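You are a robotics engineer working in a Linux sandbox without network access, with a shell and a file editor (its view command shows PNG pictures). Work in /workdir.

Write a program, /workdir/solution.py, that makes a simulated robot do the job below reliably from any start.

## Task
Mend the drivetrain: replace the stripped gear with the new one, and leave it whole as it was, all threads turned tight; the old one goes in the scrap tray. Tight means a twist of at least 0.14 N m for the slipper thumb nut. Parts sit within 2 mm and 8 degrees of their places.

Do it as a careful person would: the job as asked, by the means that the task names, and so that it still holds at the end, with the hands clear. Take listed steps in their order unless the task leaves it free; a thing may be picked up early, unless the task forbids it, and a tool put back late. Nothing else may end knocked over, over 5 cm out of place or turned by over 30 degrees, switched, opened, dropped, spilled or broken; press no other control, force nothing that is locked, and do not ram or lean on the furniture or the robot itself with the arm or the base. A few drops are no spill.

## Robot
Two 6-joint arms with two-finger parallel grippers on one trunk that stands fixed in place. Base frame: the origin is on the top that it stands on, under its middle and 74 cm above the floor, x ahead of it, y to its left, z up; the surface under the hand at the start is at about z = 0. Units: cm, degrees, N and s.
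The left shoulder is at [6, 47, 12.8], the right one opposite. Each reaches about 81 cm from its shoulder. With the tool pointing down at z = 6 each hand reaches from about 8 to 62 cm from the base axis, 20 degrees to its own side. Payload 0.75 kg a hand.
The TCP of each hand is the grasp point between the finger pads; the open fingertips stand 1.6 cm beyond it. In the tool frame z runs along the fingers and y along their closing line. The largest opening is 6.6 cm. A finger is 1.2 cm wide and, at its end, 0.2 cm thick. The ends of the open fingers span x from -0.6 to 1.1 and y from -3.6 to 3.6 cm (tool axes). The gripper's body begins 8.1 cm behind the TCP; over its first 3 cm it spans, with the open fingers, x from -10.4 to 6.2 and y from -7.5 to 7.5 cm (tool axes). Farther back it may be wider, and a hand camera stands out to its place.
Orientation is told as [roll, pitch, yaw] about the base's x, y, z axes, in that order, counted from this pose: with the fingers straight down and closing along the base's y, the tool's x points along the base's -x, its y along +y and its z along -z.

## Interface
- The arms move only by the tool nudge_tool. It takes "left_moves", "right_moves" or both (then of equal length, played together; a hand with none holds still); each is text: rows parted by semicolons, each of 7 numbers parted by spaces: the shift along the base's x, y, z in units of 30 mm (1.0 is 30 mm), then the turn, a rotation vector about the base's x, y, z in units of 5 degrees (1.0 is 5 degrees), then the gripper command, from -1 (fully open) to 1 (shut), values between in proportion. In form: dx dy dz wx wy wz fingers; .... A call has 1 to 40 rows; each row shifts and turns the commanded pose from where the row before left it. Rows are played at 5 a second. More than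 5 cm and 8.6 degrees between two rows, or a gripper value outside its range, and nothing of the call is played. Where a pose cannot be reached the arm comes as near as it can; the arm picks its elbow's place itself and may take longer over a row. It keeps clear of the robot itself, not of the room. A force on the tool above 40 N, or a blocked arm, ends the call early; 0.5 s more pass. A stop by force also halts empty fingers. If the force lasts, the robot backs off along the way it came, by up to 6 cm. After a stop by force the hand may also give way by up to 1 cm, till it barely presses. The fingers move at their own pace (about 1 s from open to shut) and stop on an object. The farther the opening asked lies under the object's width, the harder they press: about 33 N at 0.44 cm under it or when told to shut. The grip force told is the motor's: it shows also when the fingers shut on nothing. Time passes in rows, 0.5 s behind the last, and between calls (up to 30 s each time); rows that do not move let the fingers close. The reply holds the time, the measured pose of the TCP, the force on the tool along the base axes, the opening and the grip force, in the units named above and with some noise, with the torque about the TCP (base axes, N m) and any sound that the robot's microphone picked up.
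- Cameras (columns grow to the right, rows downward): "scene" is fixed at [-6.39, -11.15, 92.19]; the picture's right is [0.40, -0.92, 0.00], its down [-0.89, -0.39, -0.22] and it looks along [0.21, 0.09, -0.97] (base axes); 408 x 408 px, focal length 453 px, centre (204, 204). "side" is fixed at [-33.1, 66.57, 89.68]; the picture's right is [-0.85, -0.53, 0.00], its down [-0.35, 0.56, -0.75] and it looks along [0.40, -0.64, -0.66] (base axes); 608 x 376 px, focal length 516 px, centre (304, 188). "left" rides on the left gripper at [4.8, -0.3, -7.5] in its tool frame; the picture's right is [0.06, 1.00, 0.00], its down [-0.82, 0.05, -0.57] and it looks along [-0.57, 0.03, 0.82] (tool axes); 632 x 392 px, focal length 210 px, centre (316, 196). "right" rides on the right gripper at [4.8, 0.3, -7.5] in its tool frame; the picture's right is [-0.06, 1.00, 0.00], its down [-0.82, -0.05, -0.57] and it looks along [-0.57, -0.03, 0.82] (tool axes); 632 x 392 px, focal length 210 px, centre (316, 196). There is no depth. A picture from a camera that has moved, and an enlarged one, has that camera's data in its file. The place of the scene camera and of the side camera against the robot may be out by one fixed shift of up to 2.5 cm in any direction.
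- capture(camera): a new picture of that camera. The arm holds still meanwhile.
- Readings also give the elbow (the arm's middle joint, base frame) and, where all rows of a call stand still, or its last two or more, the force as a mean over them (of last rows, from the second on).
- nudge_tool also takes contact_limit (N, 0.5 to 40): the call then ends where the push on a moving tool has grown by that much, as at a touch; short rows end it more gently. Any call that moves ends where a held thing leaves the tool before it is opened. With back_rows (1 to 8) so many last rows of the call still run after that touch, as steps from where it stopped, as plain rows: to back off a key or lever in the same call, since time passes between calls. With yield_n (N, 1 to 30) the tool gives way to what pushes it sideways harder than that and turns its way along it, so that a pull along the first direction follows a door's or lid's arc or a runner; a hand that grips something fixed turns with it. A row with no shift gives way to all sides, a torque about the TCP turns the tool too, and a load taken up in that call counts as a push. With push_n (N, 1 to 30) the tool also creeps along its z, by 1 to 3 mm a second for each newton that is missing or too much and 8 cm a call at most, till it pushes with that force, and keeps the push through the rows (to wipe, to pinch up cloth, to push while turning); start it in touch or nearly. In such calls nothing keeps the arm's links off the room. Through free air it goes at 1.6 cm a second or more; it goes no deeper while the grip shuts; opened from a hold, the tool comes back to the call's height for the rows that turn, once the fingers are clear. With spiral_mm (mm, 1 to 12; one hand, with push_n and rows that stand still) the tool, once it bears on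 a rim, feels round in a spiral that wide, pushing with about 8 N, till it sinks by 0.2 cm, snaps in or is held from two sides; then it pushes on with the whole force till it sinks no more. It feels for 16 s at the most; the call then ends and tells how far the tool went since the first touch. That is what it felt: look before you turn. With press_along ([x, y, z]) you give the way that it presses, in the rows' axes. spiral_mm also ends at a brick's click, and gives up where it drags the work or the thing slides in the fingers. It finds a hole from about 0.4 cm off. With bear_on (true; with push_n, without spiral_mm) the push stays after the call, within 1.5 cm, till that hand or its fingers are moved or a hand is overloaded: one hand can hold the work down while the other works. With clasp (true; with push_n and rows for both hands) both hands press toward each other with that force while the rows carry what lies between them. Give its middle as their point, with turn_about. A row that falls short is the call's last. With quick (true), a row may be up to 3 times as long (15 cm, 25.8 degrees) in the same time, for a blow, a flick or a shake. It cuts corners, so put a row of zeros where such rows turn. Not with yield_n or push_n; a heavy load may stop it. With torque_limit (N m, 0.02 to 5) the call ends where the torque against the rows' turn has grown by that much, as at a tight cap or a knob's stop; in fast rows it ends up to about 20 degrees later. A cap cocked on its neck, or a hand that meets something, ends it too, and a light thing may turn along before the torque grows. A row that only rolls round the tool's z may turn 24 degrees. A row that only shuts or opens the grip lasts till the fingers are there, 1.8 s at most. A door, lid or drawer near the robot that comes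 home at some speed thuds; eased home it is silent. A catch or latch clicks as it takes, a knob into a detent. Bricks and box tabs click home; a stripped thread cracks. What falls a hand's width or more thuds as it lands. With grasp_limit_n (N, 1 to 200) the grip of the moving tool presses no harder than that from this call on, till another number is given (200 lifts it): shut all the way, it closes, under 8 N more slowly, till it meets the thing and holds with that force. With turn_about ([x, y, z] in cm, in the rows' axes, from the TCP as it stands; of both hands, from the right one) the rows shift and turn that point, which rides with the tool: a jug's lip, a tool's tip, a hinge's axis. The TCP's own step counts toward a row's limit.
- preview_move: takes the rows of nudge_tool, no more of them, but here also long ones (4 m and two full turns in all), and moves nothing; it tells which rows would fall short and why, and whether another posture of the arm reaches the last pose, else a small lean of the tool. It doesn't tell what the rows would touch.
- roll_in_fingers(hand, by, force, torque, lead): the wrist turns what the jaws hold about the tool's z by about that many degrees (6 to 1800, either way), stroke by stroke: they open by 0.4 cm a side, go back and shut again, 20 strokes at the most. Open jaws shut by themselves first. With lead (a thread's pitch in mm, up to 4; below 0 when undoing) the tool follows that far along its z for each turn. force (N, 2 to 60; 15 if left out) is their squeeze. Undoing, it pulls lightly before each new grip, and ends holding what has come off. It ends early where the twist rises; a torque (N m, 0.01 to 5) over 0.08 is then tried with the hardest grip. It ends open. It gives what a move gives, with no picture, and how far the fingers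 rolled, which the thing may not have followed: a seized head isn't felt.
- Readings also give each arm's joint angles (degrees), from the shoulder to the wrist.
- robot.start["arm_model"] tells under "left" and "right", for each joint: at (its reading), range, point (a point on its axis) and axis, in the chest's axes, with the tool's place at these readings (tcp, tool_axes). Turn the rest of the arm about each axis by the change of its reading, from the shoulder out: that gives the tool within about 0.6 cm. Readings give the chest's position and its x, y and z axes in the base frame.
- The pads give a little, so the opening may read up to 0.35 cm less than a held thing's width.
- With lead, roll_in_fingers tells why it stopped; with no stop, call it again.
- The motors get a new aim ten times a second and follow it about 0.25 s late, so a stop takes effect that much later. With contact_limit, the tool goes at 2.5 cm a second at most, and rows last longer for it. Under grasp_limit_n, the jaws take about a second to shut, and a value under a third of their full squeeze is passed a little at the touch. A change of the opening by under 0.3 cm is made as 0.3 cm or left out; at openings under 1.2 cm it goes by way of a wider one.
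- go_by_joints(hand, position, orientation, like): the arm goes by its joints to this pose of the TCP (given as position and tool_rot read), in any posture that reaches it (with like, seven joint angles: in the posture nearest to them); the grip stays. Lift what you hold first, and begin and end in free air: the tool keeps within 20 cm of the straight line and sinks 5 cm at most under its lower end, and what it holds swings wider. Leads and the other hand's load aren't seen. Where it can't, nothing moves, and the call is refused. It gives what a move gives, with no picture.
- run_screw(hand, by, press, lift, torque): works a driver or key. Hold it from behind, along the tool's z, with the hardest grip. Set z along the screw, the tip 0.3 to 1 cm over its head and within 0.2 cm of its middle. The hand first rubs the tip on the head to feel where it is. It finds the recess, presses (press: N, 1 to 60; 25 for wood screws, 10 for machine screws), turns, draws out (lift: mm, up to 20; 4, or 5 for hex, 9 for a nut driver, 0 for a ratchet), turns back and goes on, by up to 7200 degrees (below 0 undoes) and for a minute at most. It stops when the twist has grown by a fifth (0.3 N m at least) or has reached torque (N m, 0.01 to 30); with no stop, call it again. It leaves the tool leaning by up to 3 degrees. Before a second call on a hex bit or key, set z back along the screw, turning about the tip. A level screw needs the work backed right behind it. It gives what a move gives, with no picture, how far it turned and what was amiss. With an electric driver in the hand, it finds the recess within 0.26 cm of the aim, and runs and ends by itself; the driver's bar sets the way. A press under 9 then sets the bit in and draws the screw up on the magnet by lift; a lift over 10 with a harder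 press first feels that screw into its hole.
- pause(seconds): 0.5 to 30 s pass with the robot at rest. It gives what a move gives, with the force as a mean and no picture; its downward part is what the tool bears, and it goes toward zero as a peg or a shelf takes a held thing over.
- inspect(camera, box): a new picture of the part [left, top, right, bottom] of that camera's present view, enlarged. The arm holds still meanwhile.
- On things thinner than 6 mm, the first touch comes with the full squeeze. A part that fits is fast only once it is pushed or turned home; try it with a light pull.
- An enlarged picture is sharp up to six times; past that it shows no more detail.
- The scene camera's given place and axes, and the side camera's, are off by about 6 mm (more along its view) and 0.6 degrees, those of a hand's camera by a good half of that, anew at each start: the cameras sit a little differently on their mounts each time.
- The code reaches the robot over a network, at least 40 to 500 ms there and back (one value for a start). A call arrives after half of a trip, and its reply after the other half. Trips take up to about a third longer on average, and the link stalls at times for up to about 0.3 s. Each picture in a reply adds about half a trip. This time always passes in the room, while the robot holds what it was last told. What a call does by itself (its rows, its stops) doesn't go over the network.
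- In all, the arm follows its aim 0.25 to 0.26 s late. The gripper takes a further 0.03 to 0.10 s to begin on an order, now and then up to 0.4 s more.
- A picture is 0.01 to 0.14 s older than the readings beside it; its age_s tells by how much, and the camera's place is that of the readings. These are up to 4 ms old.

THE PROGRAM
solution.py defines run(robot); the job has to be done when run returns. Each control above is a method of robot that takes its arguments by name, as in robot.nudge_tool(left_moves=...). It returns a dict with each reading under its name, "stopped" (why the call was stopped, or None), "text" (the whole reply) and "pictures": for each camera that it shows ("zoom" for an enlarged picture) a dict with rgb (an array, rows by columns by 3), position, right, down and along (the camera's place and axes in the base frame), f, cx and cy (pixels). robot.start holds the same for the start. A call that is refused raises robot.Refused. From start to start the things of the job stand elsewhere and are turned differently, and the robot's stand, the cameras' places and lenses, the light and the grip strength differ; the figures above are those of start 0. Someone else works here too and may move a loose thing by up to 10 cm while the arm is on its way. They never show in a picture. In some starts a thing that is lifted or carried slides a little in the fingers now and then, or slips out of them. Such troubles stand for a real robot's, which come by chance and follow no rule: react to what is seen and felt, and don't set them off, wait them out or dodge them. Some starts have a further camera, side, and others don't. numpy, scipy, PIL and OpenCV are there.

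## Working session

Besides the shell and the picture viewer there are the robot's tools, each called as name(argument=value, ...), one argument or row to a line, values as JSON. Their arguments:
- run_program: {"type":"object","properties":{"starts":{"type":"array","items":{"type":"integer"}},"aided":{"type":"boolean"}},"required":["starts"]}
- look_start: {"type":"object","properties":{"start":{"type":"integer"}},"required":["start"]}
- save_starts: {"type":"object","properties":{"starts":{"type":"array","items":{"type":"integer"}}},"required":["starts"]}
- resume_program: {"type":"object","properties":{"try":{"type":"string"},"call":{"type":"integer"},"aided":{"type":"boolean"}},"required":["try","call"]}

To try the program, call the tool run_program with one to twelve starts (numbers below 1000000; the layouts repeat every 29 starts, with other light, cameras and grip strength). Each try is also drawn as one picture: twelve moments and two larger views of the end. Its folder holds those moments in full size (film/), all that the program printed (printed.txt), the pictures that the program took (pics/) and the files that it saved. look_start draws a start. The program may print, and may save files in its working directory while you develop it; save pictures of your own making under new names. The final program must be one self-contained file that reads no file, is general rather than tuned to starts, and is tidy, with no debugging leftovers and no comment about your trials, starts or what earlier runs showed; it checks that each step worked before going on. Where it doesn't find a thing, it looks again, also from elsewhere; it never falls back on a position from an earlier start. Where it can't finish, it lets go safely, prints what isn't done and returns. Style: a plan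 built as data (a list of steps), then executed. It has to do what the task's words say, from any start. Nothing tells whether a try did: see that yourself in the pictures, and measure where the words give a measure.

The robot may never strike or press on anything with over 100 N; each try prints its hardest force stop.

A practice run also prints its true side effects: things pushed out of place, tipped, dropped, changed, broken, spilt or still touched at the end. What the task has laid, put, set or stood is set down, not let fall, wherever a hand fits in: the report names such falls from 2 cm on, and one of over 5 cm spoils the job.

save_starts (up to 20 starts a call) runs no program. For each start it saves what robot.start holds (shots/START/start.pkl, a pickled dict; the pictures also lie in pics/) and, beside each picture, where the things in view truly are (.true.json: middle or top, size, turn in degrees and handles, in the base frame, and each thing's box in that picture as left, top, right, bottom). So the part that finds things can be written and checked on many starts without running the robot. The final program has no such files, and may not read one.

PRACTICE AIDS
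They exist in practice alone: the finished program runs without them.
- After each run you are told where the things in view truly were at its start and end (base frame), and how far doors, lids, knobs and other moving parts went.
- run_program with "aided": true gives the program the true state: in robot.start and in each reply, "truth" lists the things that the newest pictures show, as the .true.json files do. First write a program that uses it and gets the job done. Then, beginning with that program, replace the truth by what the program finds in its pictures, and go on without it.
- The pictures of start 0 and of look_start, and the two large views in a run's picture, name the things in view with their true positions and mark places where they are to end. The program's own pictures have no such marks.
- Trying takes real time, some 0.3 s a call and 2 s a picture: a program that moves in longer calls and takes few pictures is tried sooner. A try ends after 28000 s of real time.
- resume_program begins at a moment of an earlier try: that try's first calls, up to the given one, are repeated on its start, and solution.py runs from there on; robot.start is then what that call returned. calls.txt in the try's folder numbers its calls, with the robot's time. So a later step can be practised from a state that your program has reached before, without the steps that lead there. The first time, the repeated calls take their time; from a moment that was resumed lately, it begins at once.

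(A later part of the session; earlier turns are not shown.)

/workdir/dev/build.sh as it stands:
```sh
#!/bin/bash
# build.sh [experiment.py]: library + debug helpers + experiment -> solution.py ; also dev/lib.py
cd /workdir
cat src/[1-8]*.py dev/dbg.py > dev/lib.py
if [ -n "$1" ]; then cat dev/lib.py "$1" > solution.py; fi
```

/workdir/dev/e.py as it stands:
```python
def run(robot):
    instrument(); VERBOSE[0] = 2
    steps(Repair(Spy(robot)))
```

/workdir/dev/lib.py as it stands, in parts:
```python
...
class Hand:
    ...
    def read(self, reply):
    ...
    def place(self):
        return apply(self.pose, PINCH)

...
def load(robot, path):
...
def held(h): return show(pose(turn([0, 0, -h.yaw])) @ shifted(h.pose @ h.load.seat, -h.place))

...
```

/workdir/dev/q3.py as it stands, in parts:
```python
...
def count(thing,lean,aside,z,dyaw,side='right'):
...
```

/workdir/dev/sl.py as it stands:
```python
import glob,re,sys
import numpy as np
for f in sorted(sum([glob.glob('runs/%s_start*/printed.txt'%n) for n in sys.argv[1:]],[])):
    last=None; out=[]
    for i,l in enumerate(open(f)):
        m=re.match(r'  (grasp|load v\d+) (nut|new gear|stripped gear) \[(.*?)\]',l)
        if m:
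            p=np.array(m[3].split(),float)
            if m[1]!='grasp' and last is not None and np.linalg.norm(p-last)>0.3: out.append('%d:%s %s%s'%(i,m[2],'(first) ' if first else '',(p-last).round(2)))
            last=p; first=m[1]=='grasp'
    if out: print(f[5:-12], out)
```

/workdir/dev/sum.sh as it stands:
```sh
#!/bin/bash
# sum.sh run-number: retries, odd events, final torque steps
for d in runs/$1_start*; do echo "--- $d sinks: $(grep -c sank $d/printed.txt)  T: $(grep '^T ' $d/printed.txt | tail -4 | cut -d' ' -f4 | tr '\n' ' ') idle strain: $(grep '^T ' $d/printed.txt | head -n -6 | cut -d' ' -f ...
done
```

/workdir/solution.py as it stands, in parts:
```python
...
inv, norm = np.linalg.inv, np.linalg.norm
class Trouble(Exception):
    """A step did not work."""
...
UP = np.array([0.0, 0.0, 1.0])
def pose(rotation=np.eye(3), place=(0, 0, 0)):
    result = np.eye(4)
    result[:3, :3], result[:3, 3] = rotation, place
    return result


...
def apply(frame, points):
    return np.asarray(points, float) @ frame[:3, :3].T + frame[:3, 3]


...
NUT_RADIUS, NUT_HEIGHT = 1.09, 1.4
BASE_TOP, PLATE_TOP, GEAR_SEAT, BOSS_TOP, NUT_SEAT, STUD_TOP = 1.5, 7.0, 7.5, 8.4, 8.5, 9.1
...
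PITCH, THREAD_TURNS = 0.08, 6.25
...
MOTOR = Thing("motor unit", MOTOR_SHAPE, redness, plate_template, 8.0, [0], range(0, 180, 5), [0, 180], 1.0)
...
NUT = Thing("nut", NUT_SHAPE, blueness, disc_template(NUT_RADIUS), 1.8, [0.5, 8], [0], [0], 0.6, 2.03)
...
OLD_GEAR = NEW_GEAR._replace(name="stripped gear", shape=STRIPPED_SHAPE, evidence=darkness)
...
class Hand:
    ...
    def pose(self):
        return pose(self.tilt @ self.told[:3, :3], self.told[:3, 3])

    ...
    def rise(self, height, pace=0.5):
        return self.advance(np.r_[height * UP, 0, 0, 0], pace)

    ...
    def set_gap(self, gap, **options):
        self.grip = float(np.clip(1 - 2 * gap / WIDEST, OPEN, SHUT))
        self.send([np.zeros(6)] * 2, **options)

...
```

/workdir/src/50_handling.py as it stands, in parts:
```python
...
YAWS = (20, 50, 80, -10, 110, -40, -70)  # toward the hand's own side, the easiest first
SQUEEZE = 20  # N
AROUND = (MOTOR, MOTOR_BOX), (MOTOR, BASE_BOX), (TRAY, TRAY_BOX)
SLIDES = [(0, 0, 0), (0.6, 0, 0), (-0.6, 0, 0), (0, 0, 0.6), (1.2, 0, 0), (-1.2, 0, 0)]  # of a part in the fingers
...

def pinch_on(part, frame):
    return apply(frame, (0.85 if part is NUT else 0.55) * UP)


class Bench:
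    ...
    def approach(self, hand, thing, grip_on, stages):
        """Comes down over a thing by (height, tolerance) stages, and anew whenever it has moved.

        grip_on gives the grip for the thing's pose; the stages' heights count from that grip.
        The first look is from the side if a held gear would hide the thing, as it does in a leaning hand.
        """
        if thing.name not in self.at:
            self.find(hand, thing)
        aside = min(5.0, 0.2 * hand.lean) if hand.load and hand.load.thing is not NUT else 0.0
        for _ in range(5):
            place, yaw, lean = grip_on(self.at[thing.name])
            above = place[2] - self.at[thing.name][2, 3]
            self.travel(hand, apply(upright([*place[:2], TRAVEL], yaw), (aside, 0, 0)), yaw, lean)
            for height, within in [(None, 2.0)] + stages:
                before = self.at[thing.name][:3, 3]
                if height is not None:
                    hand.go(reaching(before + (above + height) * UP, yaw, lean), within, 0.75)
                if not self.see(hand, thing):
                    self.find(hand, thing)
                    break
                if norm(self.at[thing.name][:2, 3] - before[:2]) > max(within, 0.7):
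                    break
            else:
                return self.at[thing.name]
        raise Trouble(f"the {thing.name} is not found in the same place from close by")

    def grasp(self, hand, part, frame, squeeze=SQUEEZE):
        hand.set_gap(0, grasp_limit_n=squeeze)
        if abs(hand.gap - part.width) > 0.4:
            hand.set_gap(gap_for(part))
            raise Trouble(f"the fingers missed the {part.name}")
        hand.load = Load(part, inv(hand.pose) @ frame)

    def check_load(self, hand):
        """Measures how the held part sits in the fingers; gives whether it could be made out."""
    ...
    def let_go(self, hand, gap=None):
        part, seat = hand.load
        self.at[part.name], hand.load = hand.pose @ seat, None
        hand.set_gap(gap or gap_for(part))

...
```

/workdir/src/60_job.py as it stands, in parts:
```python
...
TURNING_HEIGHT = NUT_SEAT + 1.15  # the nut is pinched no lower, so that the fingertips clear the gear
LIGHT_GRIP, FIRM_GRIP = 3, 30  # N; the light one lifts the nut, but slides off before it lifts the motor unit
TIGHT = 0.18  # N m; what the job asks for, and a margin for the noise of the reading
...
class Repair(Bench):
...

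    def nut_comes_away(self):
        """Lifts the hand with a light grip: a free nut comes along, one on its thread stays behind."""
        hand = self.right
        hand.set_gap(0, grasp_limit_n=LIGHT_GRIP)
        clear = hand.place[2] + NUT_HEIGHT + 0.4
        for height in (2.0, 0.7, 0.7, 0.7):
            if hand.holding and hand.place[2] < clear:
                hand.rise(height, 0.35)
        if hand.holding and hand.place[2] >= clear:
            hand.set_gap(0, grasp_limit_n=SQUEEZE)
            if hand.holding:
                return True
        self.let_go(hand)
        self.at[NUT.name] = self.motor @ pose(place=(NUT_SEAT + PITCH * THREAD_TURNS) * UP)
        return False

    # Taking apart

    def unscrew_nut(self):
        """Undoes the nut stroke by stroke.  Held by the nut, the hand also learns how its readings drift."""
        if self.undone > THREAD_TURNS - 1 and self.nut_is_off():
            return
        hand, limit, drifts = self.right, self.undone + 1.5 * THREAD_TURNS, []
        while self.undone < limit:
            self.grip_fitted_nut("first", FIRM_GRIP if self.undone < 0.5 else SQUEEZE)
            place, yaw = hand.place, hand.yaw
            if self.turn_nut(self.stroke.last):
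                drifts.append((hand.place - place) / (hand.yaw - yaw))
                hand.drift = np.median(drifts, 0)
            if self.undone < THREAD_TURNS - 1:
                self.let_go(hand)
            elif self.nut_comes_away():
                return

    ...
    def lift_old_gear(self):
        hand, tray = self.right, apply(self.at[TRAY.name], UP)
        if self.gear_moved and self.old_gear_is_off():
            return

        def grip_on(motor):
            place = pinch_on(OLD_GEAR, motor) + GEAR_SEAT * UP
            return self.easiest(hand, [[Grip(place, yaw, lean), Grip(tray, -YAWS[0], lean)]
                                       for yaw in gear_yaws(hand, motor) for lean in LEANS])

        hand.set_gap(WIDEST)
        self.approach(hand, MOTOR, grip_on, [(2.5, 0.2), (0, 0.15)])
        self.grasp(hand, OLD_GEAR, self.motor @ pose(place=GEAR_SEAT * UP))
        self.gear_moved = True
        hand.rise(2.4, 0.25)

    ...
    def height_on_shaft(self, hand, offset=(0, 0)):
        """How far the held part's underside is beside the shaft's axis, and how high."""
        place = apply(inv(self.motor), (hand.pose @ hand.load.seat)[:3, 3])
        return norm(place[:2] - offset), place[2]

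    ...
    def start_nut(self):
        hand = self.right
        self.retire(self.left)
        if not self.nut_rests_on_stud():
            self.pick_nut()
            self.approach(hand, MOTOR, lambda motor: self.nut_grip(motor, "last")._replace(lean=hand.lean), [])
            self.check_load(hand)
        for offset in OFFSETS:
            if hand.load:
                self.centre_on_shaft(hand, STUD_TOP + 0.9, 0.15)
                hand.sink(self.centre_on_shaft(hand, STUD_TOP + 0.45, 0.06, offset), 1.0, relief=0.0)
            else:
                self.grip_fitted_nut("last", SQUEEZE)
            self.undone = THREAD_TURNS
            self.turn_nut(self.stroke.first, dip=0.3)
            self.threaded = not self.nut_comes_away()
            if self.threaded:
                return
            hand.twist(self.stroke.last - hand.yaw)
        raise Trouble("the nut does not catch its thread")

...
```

View /workdir/dev/m.png

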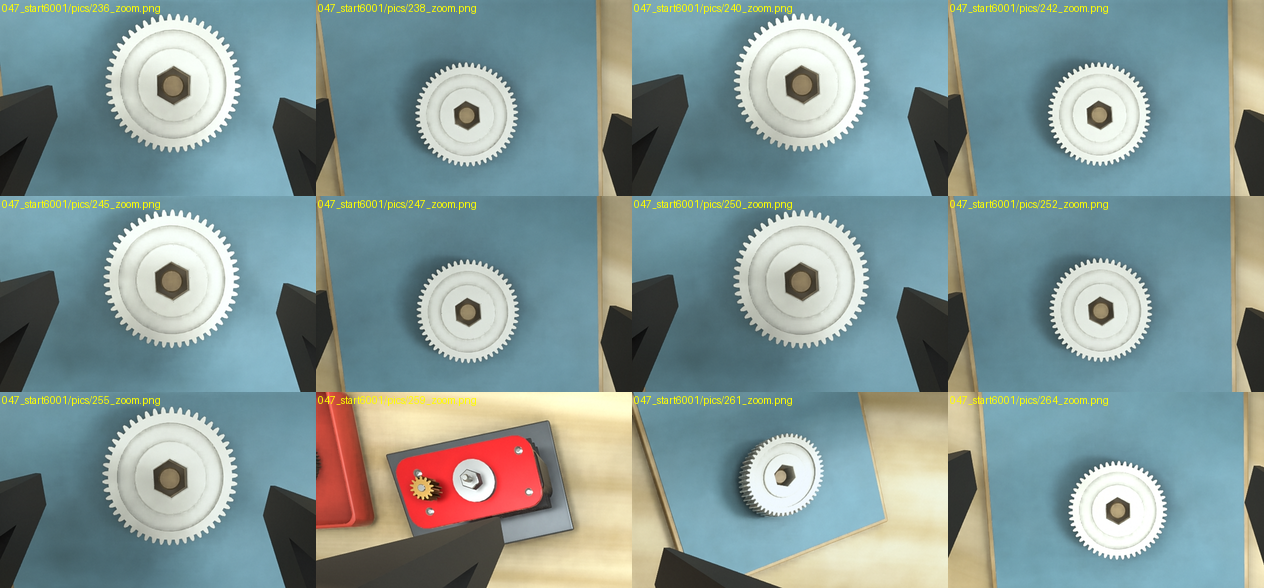

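```bash
cd /workdir && python3 - <<'EOF'
import glob,re,pickle,sys
sys.path.insert(0,'dev')
import numpy as np
np.set_printoptions(suppress=True,precision=2)
for part in ('stripped gear','new gear'):
  for f in sorted(glob.glob('runs/04[568]_start*/printed.txt')):
    L=open(f).read().split('\n')
    for i,l in enumerate(L):
        if l.startswith('  grasp '+part):
            see=[x for x in L[max(0,i-8):i] if x.startswith('  see')][-1]
            v=re.search(r'v(\d+)',see)[1]
            p=glob.glob(f[:-11]+'v%s_*.pkl'%v)
            if not p: continue
            T=pickle.load(open(p[0],'rb'))['tool']; place=T[:3,3]+T[:3,2]*1.1
            after=np.array(re.search(r'\[(.*?)\]',L[i-1])[1].split(),float)
            z=float(re.search(r'\[(.*?)\]',see)[1].split()[2])+(7.5 if 'motor' in see else 0)
            print(f[5:18],part[:3],'pinch height at look %.2f'%(place[2]-z),'moved while closing',after-place)
EOF
```

```text
045_start3003 str pinch height at look 0.44 moved while closing [-0.03  0.02 -0.14]
045_start3010 str pinch height at look 0.49 moved while closing [-0.1  -0.18 -0.44]
045_start4008 str pinch height at look 0.57 moved while closing [ 0.1   0.06 -0.24]
045_start4009 str pinch height at look 0.48 moved while closing [ 0.13 -0.11 -0.01]
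045_start4009 str pinch height at look 0.47 moved while closing [-0.03 -0.06 -0.04]
045_start4009 str pinch height at look 0.71 moved while closing [-0.14  0.81 -0.05]
046_start5000 str pinch height at look 0.42 moved while closing [ 0.15 -0.   -0.13]
046_start5001 str pinch height at look 0.44 moved while closing [0.24 0.01 0.07]
046_start5002 str pinch height at look 0.51 moved while closing [-0.05 -0.04 -0.15]
046_start5003 str pinch height at look 0.56 moved while closing [ 0.09 -0.09 -0.2 ]
046_start5004 str pinch height at look 0.54 moved while closing [ 0.14 -0.07 -0.04]
046_start5005 str pinch height at look 0.47 moved while closing [ 0.07  0.08 -0.1 ]
046_start5006 str pinch height at look 0.57 moved while closing [-0.18  0.11 -0.06]
046_start5007 str pinch height at look 0.58 moved while closing [-0.21 -0.07  0.08]
046_start5008 str pinch height at look 0.60 moved while closing [-0.09 -0.02 -0.34]
046_start5009 str pinch height at look 0.55 moved while closing [-0.06  0.04  0.04]
046_start5010 str pinch height at look 0.61 moved while closing [-0.07 -0.01 -0.08]
046_start5011 str pinch height at look 0.54 moved while closing [-0.08  0.11 -0.09]
048_start6001 str pinch height at look 0.55 moved while closing [ 0.   -0.03 -0.27]
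048_start6002 str pinch height at look 0.46 moved while closing [-0.04 -0.11  0.02]
048_start6003 str pinch height at look 0.53 moved while closing [-0.03  0.12 -0.28]
045_start3003 new pinch height at look 0.60 moved while closing [-0.09  0.17 -0.11]
045_start3010 new pinch height at look 0.51 moved while closing [ 0.    0.09 -0.11]
045_start4008 new pinch height at look 0.60 moved while closing [ 0.04  0.02 -0.16]
045_start4009 new pinch height at look 0.58 moved while closing [ 0.05 -0.06  0.05]
046_start5000 new pinch height at look 0.46 moved while closing [ 0.03  0.03 -0.06]
046_start5001 new pinch height at look 0.45 moved while closing [ 0.04  0.06 -0.03]
046_start5002 new pinch height at look 0.65 moved while closing [-0.13  0.04 -0.11]
046_start5003 new pinch height at look 0.44 moved while closing [0.02 0.03 0.01]
046_start5004 new pinch height at look 0.77 moved while closing [ 0.12 -0.    0.04]
046_start5005 new pinch height at look 0.51 moved while closing [-0.04  0.07 -0.08]
046_start5006 new pinch height at look 0.52 moved while closing [ 0.01  0.02 -0.04]
046_start5006 new pinch height at look 0.66 moved while closing [ 0.02  0.05 -0.06]
046_start5007 new pinch height at look 0.59 moved while closing [-0.06 -0.01 -0.05]
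046_start5008 new pinch height at look 0.48 moved while closing [-0.03  0.01  0.01]
046_start5009 new pinch height at look 0.43 moved while closing [ 0.01  0.1  -0.02]
046_start5010 new pinch height at look 0.67 moved while closing [-0.02 -0.05  0.06]
046_start5011 new pinch height at look 0.51 moved while closing [-0.03  0.16 -0.12]
048_start6001 new pinch height at look 0.59 moved while closing [-0.09  0.08 -0.17]
048_start6002 new pinch height at look 0.62 moved while closing [ 0.02 -0.   -0.08]
048_start6003 new pinch height at look 0.49 moved while closing [-0.07 -0.02 -0.  ]
```

```bash
cd /workdir && cp -r src keep/src_d && python3 - <<'EOF'
import re
def sub(path, old, new, n=1):
    s=open(path).read(); assert s.count(old)==n, (path, old, s.count(old)); open(path,'w').write(s.replace(old,new))
H='src/50_handling.py'; J='src/60_job.py'
sub(H,'SQUEEZE = 20  # N\n','FIRM_GRIP = 30  # N\n')
sub(H,'''def pinch_on(part, frame):
    return apply(frame, (0.85 if part is NUT else 0.55) * UP)''','''def pinch_on(part, frame):
    """A point low on a part, so that it can slide some way down between the pads and still be held."""
    return apply(frame, (0.65 if part is NUT else 0.35) * UP)''')
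sub(H,'squeeze=SQUEEZE','squeeze=FIRM_GRIP')
sub(H,'''                if norm(self.at[thing.name][:2, 3] - before[:2]) > max(within, 0.7):''',
'''                if norm(self.at[thing.name][:2, 3] - before[:2]) > max(within, 0.7, 0.35 * (height or 0)):''')
sub(J,'LIGHT_GRIP, FIRM_GRIP = 3, 30  # N;','LIGHT_GRIP, TURNING_GRIP = 3, 20  # N;')
s=open(J).read()
a=s.index('    def nut_comes_away'); b=s.index('    # Taking apart')
s=s[:a]+'''    def nut_comes_away(self):
        """Lifts the hand a little with a light grip: a free nut comes along, one on its thread stays behind."""
        hand, start = self.right, self.right.place[2]
        hand.set_gap(0, grasp_limit_n=LIGHT_GRIP)
        for _ in range(12):
            hand.rise(0.4, 0.35)
            risen = hand.place[2] - start
            seen = hand.holding and risen > 0.45 and self.check_load(hand) and self.see(hand, MOTOR)
            over_stud = self.height_on_shaft(hand)[1] - STUD_TOP
            if not hand.holding or (seen and over_stud < 0.05):
                break
            if (seen and over_stud > 0.25) or risen > NUT_HEIGHT + 0.4:
                hand.set_gap(0, grasp_limit_n=FIRM_GRIP)
                hand.rise(1.0)
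                return True
        self.let_go(hand)
        self.at[NUT.name] = self.motor @ pose(place=(NUT_SEAT + PITCH * THREAD_TURNS) * UP)
        return False

'''+s[b:]
s=s.replace('else SQUEEZE)','else TURNING_GRIP)').replace('"last", SQUEEZE)','"last", TURNING_GRIP)')
open(J,'w').write(s)
sub(J,'''[(2.5, 0.2), (0, 0.15)])
        self.grasp(hand, OLD_GEAR, self.motor @ pose(place=GEAR_SEAT * UP))
''','''[(2.5, 0.2), (0.5, 0.15), (0, 0.15)])
        self.grasp(hand, OLD_GEAR, self.motor @ pose(place=GEAR_SEAT * UP))
        if hand.gap > OLD_GEAR.width + 0.07:
            raise Trouble("the fingers have caught the plate under the gear")
''')
EOF
grep -n "SQUEEZE" src/*.py; dev/build.sh dev/e.py && python3 -m py_compile solution.py && echo ok
```

```text
ok
```

run_program(
  starts=[6002,6003,5001,5006,3010,4009],
  aided=true,
)

```text
start 6002: the program ran to its end; ended at 839 s after 517 calls; force stops 0; side effects: none; picture: runs/056_start6002/film.png
truly, at the start (base frame, cm): motor unit middle [19.5, -5.8, 4.5], turned -59.0 degrees; new gear middle [17.1, 14.5, 1.9], turned -94.0 degrees; slipper thumb nut middle [18.6, -4.5, 9.2], turned -59.0 degrees; stripped gear middle [18.6, -4.5, 8.0], turned -59.0 degrees; scrap top [15.6, -27.0, 0.4], turned -77.0 degrees; leaflet middle [42.0, -8.2, 13.3], turned -97.0 degrees; spares board middle [14.6, 14.7, 1.0], turned -94.0 degrees; scrap tray middle [15.6, -27.0, 1.4], turned -77.0 degrees; orange phase lead middle [40.4, -50.9, 1.0]; blue phase lead middle [40.4, 36.7, 1.0]; second lead board middle [42.8, -50.9, 0.4], turned -90.0 degrees
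truly, at the end (base frame, cm): motor unit middle [19.5, -5.8, 4.5], turned -59.0 degrees; new gear middle [18.6, -4.4, 8.0], turned -59.0 degrees; slipper thumb nut middle [18.6, -4.5, 9.2], turned 29.0 degrees; stripped gear middle [15.2, -27.1, 0.9], turned -19.0 degrees; scrap top [15.5, -26.9, 0.4], turned -77.0 degrees; scrap tray middle [15.5, -26.9, 1.4], turned -77.0 degrees; blue phase lead middle [40.4, 36.7, 1.0]; spares board middle [14.6, 14.8, 1.0], turned -94.0 degrees; yellow phase lead middle [40.3, 45.7, 1.0]; first lead board middle [42.8, 41.2, 0.4], turned -90.0 degrees; orange phase lead middle [40.4, -50.9, 1.0]; leaflet middle [42.0, -8.2, 13.3], turned -97.0 degrees; blue bullet plug middle [49.5, 38.9, 1.3], turned -90.0 degrees; second lead board middle [42.8, -50.9, 0.4], turned -90.0 degrees; orange bullet plug middle [49.6, -53.1, 1.3], turned -90.0 degrees

start 6003: the program ran to its end; ended at 919 s after 526 calls; force stops 0; side effects: none; picture: runs/056_start6003/film.png
truly, at the start (base frame, cm): motor unit middle [19.8, -2.2, 4.5], turned -69.0 degrees; new gear middle [18.2, 19.0, 1.9], turned -96.0 degrees; slipper thumb nut middle [19.3, -0.7, 9.2], turned -69.0 degrees; stripped gear middle [19.3, -0.7, 8.0], turned -69.0 degrees; scrap top [16.3, -24.1, 0.4], turned -67.0 degrees; leaflet middle [43.0, 0.1, 13.3], turned -78.0 degrees; spares board middle [15.7, 19.2, 1.0], turned -96.0 degrees; scrap tray middle [16.3, -24.1, 1.4], turned -67.0 degrees; blue phase lead middle [40.4, 41.7, 1.0]; first lead board middle [42.8, 46.2, 0.4], turned -90.0 degrees; orange phase lead middle [40.4, -45.9, 1.0]; orange bullet plug middle [49.6, -43.7, 1.3], turned -90.0 degrees; second lead board middle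 [42.8, -45.9, 0.4], turned -90.0 degrees; yellow phase lead middle [40.3, 50.7, 1.0]
truly, at the end (base frame, cm): motor unit middle [19.9, -2.3, 4.5], turned -68.0 degrees; new gear middle [19.2, -0.8, 8.0], turned -69.0 degrees; slipper thumb nut middle [19.3, -0.8, 9.2], turned 26.0 degrees; stripped gear middle [15.8, -24.6, 0.9], turned -63.0 degrees; scrap top [16.1, -24.9, 0.4], turned -67.0 degrees; scrap tray middle [16.1, -24.9, 1.4], turned -67.0 degrees; spares board middle [15.7, 19.2, 1.0], turned -96.0 degrees; blue phase lead middle [40.4, 41.7, 1.0]; orange phase lead middle [40.4, -45.9, 1.0]; second lead board middle [42.8, -45.9, 0.4], turned -90.0 degrees; first lead board middle [42.8, 46.2, 0.4], turned -90.0 degrees; yellow phase lead middle [40.3, 50.7, 1.0]; orange bullet plug middle [49.6, -43.7, 1.3], turned -90.0 degrees; orange bullet plug middle [49.6, -48.1, 1.3], turned -90.0 degrees; leaflet middle [43.0, 0.1, 13.3], turned -78.0 degrees

start 5001: the program ran to its end; ended at 834 s after 603 calls; force stops 1, the hardest at 41 N; side effects: none; picture: runs/056_start5001/film.png
truly, at the start (base frame, cm): motor unit middle [20.3, -1.7, 4.5], turned -83.0 degrees; new gear middle [15.3, 23.1, 1.9], turned -86.0 degrees; slipper thumb nut middle [20.2, -0.1, 9.2], turned -83.0 degrees; stripped gear middle [20.2, -0.1, 8.0], turned -83.0 degrees; scrap top [17.0, -23.7, 0.4], turned -92.0 degrees; leaflet middle [43.6, -1.3, 13.3], turned -80.0 degrees; scrap tray middle [17.0, -23.7, 1.4], turned -92.0 degrees; spares board middle [12.8, 22.9, 1.0], turned -86.0 degrees; blue phase lead middle [40.4, 41.7, 1.0]; orange phase lead middle [40.4, -45.9, 1.0]; blue bullet plug middle [49.5, 39.5, 1.3],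 turned -90.0 degrees; second lead board middle [42.8, -45.9, 0.4], turned -90.0 degrees; orange bullet plug middle [49.6, -43.7, 1.3], turned -90.0 degrees; first lead board middle [42.8, 46.2, 0.4], turned -90.0 degrees; orange bullet plug middle [49.6, -48.1, 1.3], turned -90.0 degrees
truly, at the end (base frame, cm): motor unit middle [20.3, -1.7, 4.5], turned -83.0 degrees; new gear middle [20.1, -0.1, 8.0], turned -23.0 degrees; slipper thumb nut middle [20.2, -0.1, 9.2], turned -123.0 degrees; stripped gear middle [16.7, -23.5, 0.9], turned -26.0 degrees; scrap top [17.1, -23.6, 0.4], turned -93.0 degrees; scrap tray middle [17.1, -23.6, 1.4], turned -93.0 degrees; spares board middle [12.8, 22.9, 1.0], turned -86.0 degrees; blue phase lead middle [40.4, 41.7, 1.0]; orange phase lead middle [40.4, -45.9, 1.0]; second lead board middle [42.8, -45.9, 0.4], turned -90.0 degrees; first lead board middle [42.8, 46.2, 0.4], turned -90.0 degrees; yellow phase lead middle [40.3, 50.7, 1.0]; blue bullet plug middle [49.5, 39.5, 1.3], turned -90.0 degrees; orange bullet plug middle [49.6, -43.7, 1.3], turned -90.0 degrees; blue bullet plug middle [49.5, 43.9, 1.3], turned -90.0 degrees; orange bullet plug middle [49.6, -48.1, 1.3], turned -90.0 degrees

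start 5006: the program ran to its end; ended at 958 s after 535 calls; force stops 0; side effects: none; picture: runs/056_start5006/film.png
truly, at the start (base frame, cm): motor unit middle [18.2, -1.2, 4.5], turned -117.0 degrees; new gear middle [17.7, 23.0, 1.9], turned -84.0 degrees; slipper thumb nut middle [19.0, 0.2, 9.2], turned -117.0 degrees; stripped gear middle [19.0, 0.2, 8.0], turned -117.0 degrees; scrap top [17.0, -24.6, 0.4], turned -75.0 degrees; leaflet middle [41.7, -0.9, 13.3], turned -88.0 degrees; scrap tray middle [17.0, -24.6, 1.4], turned -75.0 degrees; spares board middle [15.2, 22.7, 1.0], turned -84.0 degrees; blue phase lead middle [40.4, 41.7, 1.0]; blue bullet plug middle [49.5, 39.5, 1.3], turned -90.0 degrees; orange phase lead middle [40.4, -45.9, 1.0]; blue bullet plug middle [49.5, 43.9, 1.3], turned -90.0 degrees; first lead board middle [42.8, 46.2, 0.4], turned -90.0 degrees; second lead board middle [42.8, -45.9, 0.4], turned -90.0 degrees; orange bullet plug middle [49.6, -43.7, 1.3], turned -90.0 degrees; yellow phase lead middle [40.3, 50.7, 1.0]
truly, at the end (base frame, cm): motor unit middle [18.3, -1.3, 4.5], turned -118.0 degrees; new gear middle [19.0, 0.2, 8.0], turned -59.0 degrees; slipper thumb nut middle [19.0, 0.2, 9.2], turned -63.0 degrees; stripped gear middle [16.9, -24.6, 0.9], turned 169.0 degrees; scrap top [17.1, -24.4, 0.4], turned -75.0 degrees; scrap tray middle [17.1, -24.4, 1.4], turned -75.0 degrees; spares board middle [15.2, 22.8, 1.0], turned -84.0 degrees; blue phase lead middle [40.4, 41.7, 1.0]; orange phase lead middle [40.4, -45.9, 1.0]; first lead board middle [42.8, 46.2, 0.4], turned -90.0 degrees; yellow phase lead middle [40.3, 50.7, 1.0]; second lead board middle [42.8, -45.9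, 0.4], turned -90.0 degrees; blue bullet plug middle [49.5, 39.5, 1.3], turned -90.0 degrees; blue bullet plug middle [49.5, 43.9, 1.3], turned -90.0 degrees; orange bullet plug middle [49.6, -43.7, 1.3], turned -90.0 degrees; yellow bullet plug middle [49.5, 48.5, 1.3], turned -90.0 degrees

start 3010: the program ran to its end; ended at 1068 s after 592 calls; force stops 1, the hardest at 40 N; side effects: none; picture: runs/056_start3010/film.png
truly, at the start (base frame, cm): motor unit middle [19.8, -1.2, 4.5], turned -126.0 degrees; new gear middle [14.9, 21.3, 1.9], turned -86.0 degrees; slipper thumb nut middle [20.7, 0.1, 9.2], turned -126.0 degrees; stripped gear middle [20.7, 0.1, 8.0], turned -126.0 degrees; scrap top [16.2, -25.0, 0.4], turned -100.0 degrees; leaflet middle [43.7, -0.3, 13.3], turned -96.0 degrees; scrap tray middle [16.2, -25.0, 1.4], turned -100.0 degrees; spares board middle [12.4, 21.1, 1.0], turned -86.0 degrees; blue phase lead middle [40.4, 41.7, 1.0]; blue bullet plug middle [49.5, 39.5, 1.3], turned -90.0 degrees; orange phase lead middle [40.3, -45.9, 1.0]; second lead board middle [42.8, -45.9, 0.4], turned -90.0 degrees; blue bullet plug middle [49.5, 43.9, 1.3], turned -90.0 degrees; first lead board middle [42.8, 46.2, 0.4], turned -90.0 degrees
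truly, at the end (base frame, cm): motor unit middle [19.7, -1.3, 4.5], turned -127.0 degrees; new gear middle [20.7, -0.1, 8.0], turned -67.0 degrees; slipper thumb nut middle [20.7, 0.0, 9.2], turned -134.0 degrees; stripped gear middle [16.1, -25.2, 0.9], turned 163.0 degrees; scrap top [16.2, -24.9, 0.4], turned -101.0 degrees; scrap tray middle [16.2, -24.9, 1.4], turned -101.0 degrees; spares board middle [12.4, 21.1, 1.0], turned -86.0 degrees; blue phase lead middle [40.4, 41.7, 1.0]; orange phase lead middle [40.3, -45.9, 1.0]; first lead board middle [42.8, 46.2, 0.4], turned -90.0 degrees; second lead board middle [42.8, -45.9, 0.4], turned -90.0 degrees; yellow phase lead middle [40.3, 50.7, 1.0]; blue bullet plug middle [49.5, 39.5, 1.3], turned -90.0 degrees; blue bullet plug middle [49.5, 43.9, 1.3], turned -90.0 degrees; orange bullet plug middle [49.5, -43.7, 1.3], turned -90.0 degrees; yellow bullet plug middle [49.5, 48.5, 1.3], turned -90.0 degrees

start 4009: the program ran to its end; ended at 795 s after 549 calls; force stops 0; side effects: none; picture: runs/056_start4009/film.png
truly, at the start (base frame, cm): motor unit middle [16.7, -7.6, 4.5], turned -91.0 degrees; new gear middle [10.1, 15.6, 1.9], turned -102.0 degrees; slipper thumb nut middle [16.7, -6.0, 9.2], turned -91.0 degrees; stripped gear middle [16.7, -6.0, 8.0], turned -91.0 degrees; scrap top [10.5, -28.1, 0.4], turned -81.0 degrees; leaflet middle [38.7, -5.5, 13.3], turned -86.0 degrees; orange phase lead middle [35.4, -50.9, 1.0]; second lead board middle [37.8, -50.9, 0.4], turned -90.0 degrees; scrap tray middle [10.5, -28.1, 1.4], turned -81.0 degrees; orange bullet plug middle [44.6, -48.7, 1.3], turned -90.0 degrees; spares board middle [7.7, 16.2, 1.0], turned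 -102.0 degrees; orange bullet plug middle [44.6, -53.1, 1.3], turned -90.0 degrees; blue phase lead middle [35.4, 36.7, 1.0]
truly, at the end (base frame, cm): motor unit middle [16.7, -7.6, 4.5], turned -91.0 degrees; new gear middle [16.7, -6.0, 8.0], turned -90.0 degrees; slipper thumb nut middle [16.7, -6.0, 9.2], turned -13.0 degrees; stripped gear middle [9.2, -28.2, 0.9], turned -4.0 degrees; scrap top [10.5, -27.6, 0.4], turned -81.0 degrees; scrap tray middle [10.5, -27.6, 1.4], turned -81.0 degrees; blue phase lead middle [35.4, 36.7, 1.0]; yellow phase lead middle [35.3, 45.7, 1.0]; first lead board middle [37.8, 41.2, 0.4], turned -90.0 degrees; spares board middle [7.6, 16.2, 1.0], turned -102.0 degrees; blue bullet plug middle [44.5, 34.5, 1.3], turned -90.0 degrees; orange phase lead middle [35.4, -50.9, 1.0]; blue bullet plug middle [44.5, 38.9, 1.3], turned -90.0 degrees; yellow bullet plug middle [44.5, 43.5, 1.3], turned -90.0 degrees; second lead board middle [37.8, -50.9, 0.4], turned -90.0 degrees; leaflet middle [38.7, -5.5, 13.3], turned -86.0 degrees
```

```bash
cd /workdir; dev/sum.sh 056; python3 dev/sl.py 056; for f in runs/056*/printed.txt; do echo "-- $f"; grep -E "grasp (stripped|new)" -A2 $f | grep -E "grasp|load" | cut -c1-100; grep -B4 "force on the tool" $f | cut -c1-190; done; grep -B9 "COMES AWAY" runs/056_start6003/printed.txt | cut -c1-170 | tail -32
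```

```text
--- runs/056_start3010 sinks: 4  T: 0.10 0.17 0.27 0.31  idle strain: 0.00 nut z: 8.531 away: FFFTF fails: 2
  !! c329 stopped in row 1 (right hand): the force on the tool passed its limit at 40 N (the readings are from after the stop); the commanded pose is now the measured one
--- runs/056_start4009 sinks: 4  T: 0.08 0.13 0.27 0.25  idle strain: 0.00 nut z: 8.499 away: FFFTF fails: 3
--- runs/056_start5001 sinks: 4  T: 0.09 0.15 0.18 0.28  idle strain: 0.00 nut z: 8.494 away: FFFTF fails: 2
  see v077 r nut WIDE NONE tilt [-2.7 -1.1]
  !! c334 stopped in row 1 (right hand): the force on the tool passed its limit at 41 N (the readings are from after the stop); the commanded pose is now the measured one
--- runs/056_start5006 sinks: 4  T: 0.14 0.21 0.24 0.34  idle strain: 0.00 nut z: 8.525 away: FFFTF fails: 0
--- runs/056_start6002 sinks: 4  T: 0.05 0.18 0.20 0.31  idle strain: 0.00 nut z:  away: FFFTF fails: 0
  see v068 r nut WIDE NONE tilt [-1.3  1.5]
  see v070 r nut WIDE NONE tilt [-1.2  1.5]
--- runs/056_start6003 sinks: 4  T: 0.12 0.17 0.23 0.33  idle strain: 0.00 nut z: 8.504 away: FFFTF fails: 2
056_start3010 ['150:nut (first) [-0.2   0.   -0.55]', '163:nut (first) [-0.02  0.01 -0.42]', '176:nut (first) [ 0.08 -0.02 -0.51]', '324:nut (first) [-0.01 -0.33  0.04]', '352:nut [-0.23  0.   -0.72]']
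056_start4009 ['128:nut (first) [ 0.05  0.05 -0.55]', '141:nut (first) [-0.19 -0.01 -0.4 ]', '154:nut (first) [ 0.    0.02 -0.51]', '305:nut (first) [-0.25 -0.22  0.05]', '338:nut [ 0.04  0.02 -0.8 ]']
056_start5001 ['135:nut (first) [-0.57  0.11 -0.84]', '148:nut (first) [-0.5   0.13 -0.5 ]', '162:nut (first) [-0.13  0.13 -0.75]', '267:new gear [-0.15  0.01 -0.6 ]', '270:new gear [ 0.01 -0.01 -0.37]', '352:nut [ 0.2   0.03 -0.48]']
056_start5006 ['143:nut (first) [-0.48 -0.13 -0.76]', '155:nut (first) [-0.12 -0.14 -0.56]', '168:nut (first) [-0.21 -0.12 -0.72]', '343:nut [-0.41  0.01 -0.52]']
056_start6002 ['129:nut (first) [-0.04  0.03 -0.76]', '143:nut (first) [-0.19 -0.04 -0.63]', '156:nut (first) [-0.01 -0.01 -0.45]', '337:nut [-0.21  0.04 -0.8 ]']
056_start6003 ['129:nut (first) [ 0.13  0.11 -0.37]', '143:nut (first) [-0.51  0.05 -0.61]', '156:nut (first) [-0.44  0.05 -0.47]', '330:nut [-0.13  0.03 -0.74]']
-- runs/056_start3010/printed.txt
  grasp stripped gear [ 0.11  0.05 -0.27] lean [-0. -0.] yaw -179.6 gap 4.86
  load v043 stripped gear [ 0.16 -0.01 -0.29] lean [-0.4  0.4] yaw -179.2 share 0.92 81 gap 4.86 
  grasp new gear [ 0.05 -0.07 -0.35] lean [-0.1 -0.1] yaw -57.8 gap 4.86
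  load v056 new gear [ 0.08 -0.   -0.34] lean [-1.1 -0.3] yaw -58.3 share 0.80 93 gap 4.86 
  see v078 r motor unit [20.56  0.19 -0.37] lean [-0.  0.] yaw -128.6 share 0.99 160 tilt [0.8 0.9]
   go r [20.9  0.2 11.2] in 0.12 n 2  [ 0.01 -0.06 -0.03 -0.1   0.2  -0.4 ]
  load v079 nut [-0.03 -0.01 -0.51] lean [0.3 0.1] yaw -35.2 share 1.00 60 gap 1.98 sli[20.7, 0.1, 10.6] y-102 t1
  see v080 r motor unit [20.56  0.2  -0.36] lean [-0.  0.] yaw -128.6 share 0.98 161 tilt [0.8 1. ]
  !! c329 stopped in row 1 (right hand): the force on the tool passed its limit at 40 N (the readings are from after the stop); the commanded pose is now the measured one None []
-- runs/056_start4009/printed.txt
  grasp stripped gear [-0.05 -0.06 -0.49] lean [-0.  0.] yaw -10.5 gap 4.85
  load v040 stripped gear [ 0.08 -0.02 -0.54] lean [-0.  -0.7] yaw -11.7 share 0.94 109 gap 4.85 str
  grasp new gear [ 0.   -0.07 -0.14] lean [0.9 1. ] yaw 32.7 gap 4.85
  load v056 new gear [-0.02 -0.   -0.12] lean [0.5 1.5] yaw 32.5 share 0.84 97 gap 4.85 
-- runs/056_start5001/printed.txt
  grasp stripped gear [ 0.07 -0.1  -0.38] lean [0. 0.] yaw -0.8 gap 4.86
  load v041 stripped gear [ 0.12 -0.01 -0.36] lean [ 0.1 -1.2] yaw -8.5 share 0.91 80 gap 4.86 
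  grasp new gear [-0.17  0.06 -0.27] lean [-0.1  1. ] yaw -51.9 gap 4.86
  load v055 new gear [-0.11  0.   -0.27] lean [-0.6  0.6] yaw -51.5 share 0.68 79 gap 4.86 
   go r [ 14.7 -32.9   5.7] in 0.4 n 1  [-0.01  0.04 -0.08  0.46 -0.22  0.18]
  see v084 r nut [ 14.68 -33.29   0.11] lean [0.1 0.3] yaw 13.5 share 1.00 59 tilt [-1.1 -2.7]
   go r [ 14.8 -32.9   3.3] in 0.12 n 2  [-0.06  0.01  0.06 -0.17 -0.3  -0.12]
  see v085 r nut [ 14.71 -33.29   0.14] lean [0.1 0.1] yaw 13.5 share 1.00 60 tilt [-1.1 -2.7]
  !! c334 stopped in row 1 (right hand): the force on the tool passed its limit at 41 N (the readings are from after the stop); the commanded pose is now the measured one None []
-- runs/056_start5006/printed.txt
  grasp stripped gear [ 0.09 -0.06 -0.21] lean [ 0. -0.] yaw -168.6 gap 4.87
  load v042 stripped gear [ 0.17 -0.02 -0.24] lean [-0.   0.1] yaw -175.5 share 0.94 83 gap 4.87 
  grasp new gear [ 0.11 -0.12 -0.34] lean [-0.  -0.9] yaw -58.3 gap 4.87
  load v055 new gear [ 0.1   0.   -0.35] lean [-0.3 -1.1] yaw -57.5 share 0.87 101 gap 4.87 
-- runs/056_start6002/printed.txt
  grasp stripped gear [-0.13  0.04 -0.21] lean [ 0. -0.] yaw 0.2 gap 4.88
  load v040 stripped gear [-0.03  0.01 -0.29] lean [ 0.4 -1.1] yaw -0.1 share 0.89 82 gap 4.88 
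  grasp new gear [ 0.01 -0.   -0.34] lean [-0.2 -1.3] yaw -22.7 gap 4.84
  load v054 new gear [ 0.02 -0.01 -0.33] lean [-0.6 -1.2] yaw -22.0 share 0.81 94 gap 4.84 
-- runs/056_start6003/printed.txt
  grasp stripped gear [-0.15 -0.06 -0.06] lean [-0. -0.] yaw -36.5 gap 4.84
  load v040 stripped gear [-0.1  -0.02 -0.14] lean [-0.8 -0.7] yaw -44.1 share 0.96 87 gap 4.84 str[
  grasp new gear [-0.02  0.02 -0.13] lean [-0.1 -0.5] yaw -36.9 gap 4.84
  load v053 new gear [ 0.04  0.   -0.12] lean [-0.9 -0.5] yaw -36.6 share 0.94 109 gap 4.84 
c144 t298 gap r [18.863 -0.272 10.097] yaw -90.3 lean 20.1 J1 71.4 F [2. 9. 0.] Mz -0.01 gap 2.08 
  grasp nut [ 0.04 -0.07 -0.64] lean [-0.  0.] yaw 21.2 gap 2.08
c145 t303 twist 120 r [18.649 -0.22   9.894] yaw 30.2 lean 20.1 J1 68.5 F [ -9. -23.   0.] Mz -0.1 gap 2.1 sli[19.3, -0.7, 9.7] y-96 t0
c146 t304 gap r [18.879 -0.103  9.851] yaw 30.4 lean 20.1 J1 68.6 F [ -8. -22.   0.] Mz -0.08 gap 2.08 sli[19.3, -0.7, 9.7] y-85 t0
c147 t306 rise 0.40 r [18.938 -0.08   9.921] yaw 30.2 lean 20.1 J1 68.5 F [-1. -5. -8.] Mz -0.04 gap 2.07 sli[19.3, -0.7, 9.7] y-83 t0
c148 t307 rise 0.40 r [18.971 -0.039 10.35 ] yaw 30.3 lean 20.1 J1 68.5 F [-2. -7. -8.] Mz -0.04 gap 2.06 
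  load v027 nut [-0.4  -0.02 -1.11] lean [0.2 1.3] yaw 20.0 share 0.92 61 gap 2.06 
  see v028 r motor unit [18.67 -0.25  0.21] lean [-0.  0.] yaw -68.4 share 0.99 139 tilt [-3.6 -2.1]
c151 t310 gap r [18.934  0.001 10.587] yaw 30.2 lean 21.4 J1 68.5 F [-1. -1. -5.] Mz -0.05 gap 4.05 
  COMES AWAY False undone 6.01
--
c155 t319 gap r [18.861 -0.352 10.207] yaw -90.5 lean 20.1 J1 71.3 F [ 2.  7. -1.] Mz -0.06 gap 2.08 
  grasp nut [-0.06 -0.05 -0.75] lean [ 0. -0.] yaw 21.4 gap 2.08
c156 t323 twist 121 r [18.756 -0.14  10.01 ] yaw 29.8 lean 20.1 J1 68.5 F [ -7. -20.  -0.] Mz -0.1 gap 2.08 sli[19.4, -0.6, 9.7] y37 t2
c157 t324 gap r [18.759 -0.142  9.989] yaw 30.1 lean 20.1 J1 68.6 F [ -7. -17.   1.] Mz -0.07 gap 2.15 sli[19.4, -0.7, 9.7] y37 t2
c158 t326 rise 0.40 r [18.769 -0.017 10.618] yaw 30.1 lean 20.1 J1 68.6 F [ -6. -12.  -5.] Mz -0.07 gap 2.15 sli[19.3, -0.5, 10.3] y38 t2
  load v030 nut [-0.14 -0.01 -0.71] lean [0.4 1.3] yaw 21.3 share 1.00 62 gap 2.15 sli[19.4, -0.5, 10.4] y38 t2
  see v031 r motor unit [18.68 -0.24  0.23] lean [ 0. -0.] yaw -68.4 share 0.99 137 tilt [-3.6 -2.1]
c161 t329 gap r [18.838  0.121 10.633] yaw 30.2 lean 20.4 J1 68.6 F [ 5. 13.  2.] Mz 0.02 gap 2.06 sli[19.4, -0.4, 10.3] y38 t1
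c162 t330 rise 1.00 r [18.784 -0.026 11.346] yaw 30.2 lean 20.4 J1 68.6 F [-3. -8. -6.] Mz -0.07 gap 2.06 sli[19.3, -0.5, 11.0] y38 t2
  COMES AWAY True undone 6.34
--
c325 t550 twist -120 r [18.873 -0.277  9.992] yaw -88.9 lean 20.3 J1 71.2 F [ 5. 13.  1.] Mz 0.02 gap 1.93 sli[19.3, -0.7, 9.7] y-68 t0
c326 t552 gap r [18.876 -0.275  9.992] yaw -88.9 lean 20.3 J1 71.2 F [ 4. 13. -2.] Mz 0.02 gap 2.01 sli[19.3, -0.7, 9.7] y-67 t0
c327 t554 rise 0.40 r [18.868 -0.382 10.08 ] yaw -88.9 lean 20.3 J1 71.3 F [-2. -2. -9.] Mz -0.05 gap 2.02 sli[19.3, -0.7, 9.7] y-66 t0
c328 t555 rise 0.40 r [18.885 -0.428 10.218] yaw -88.9 lean 20.3 J1 71.3 F [ -0.   1. -11.] Mz -0.05 gap 2.02 
c329 t556 rise 0.40 r [18.862 -0.503 10.427] yaw -88.9 lean 20.3 J1 71.2 F [ -1.  -1. -11.] Mz -0.07 gap 2.02 
c330 t558 rise 0.40 r [18.861 -0.497 10.666] yaw -89.1 lean 20.3 J1 71.3 F [  1.   2. -12.] Mz -0.07 gap 2.02 
  load v078 nut [-0.14  0.01 -1.29] lean [ 1.2 -3.2] yaw 28.9 share 0.90 56 gap 2.02 
  see v079 r motor unit [18.74 -0.31  0.44] lean [-0. -0.] yaw -69.0 share 1.00 140 tilt [-1.9 -0.8]
c333 t561 gap r [18.851 -0.334 11.449] yaw -88.7 lean 18.9 J1 71.3 F [ 1.  4. -6.] Mz 0.01 gap 4.04 
  COMES AWAY False undone 5.92
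```

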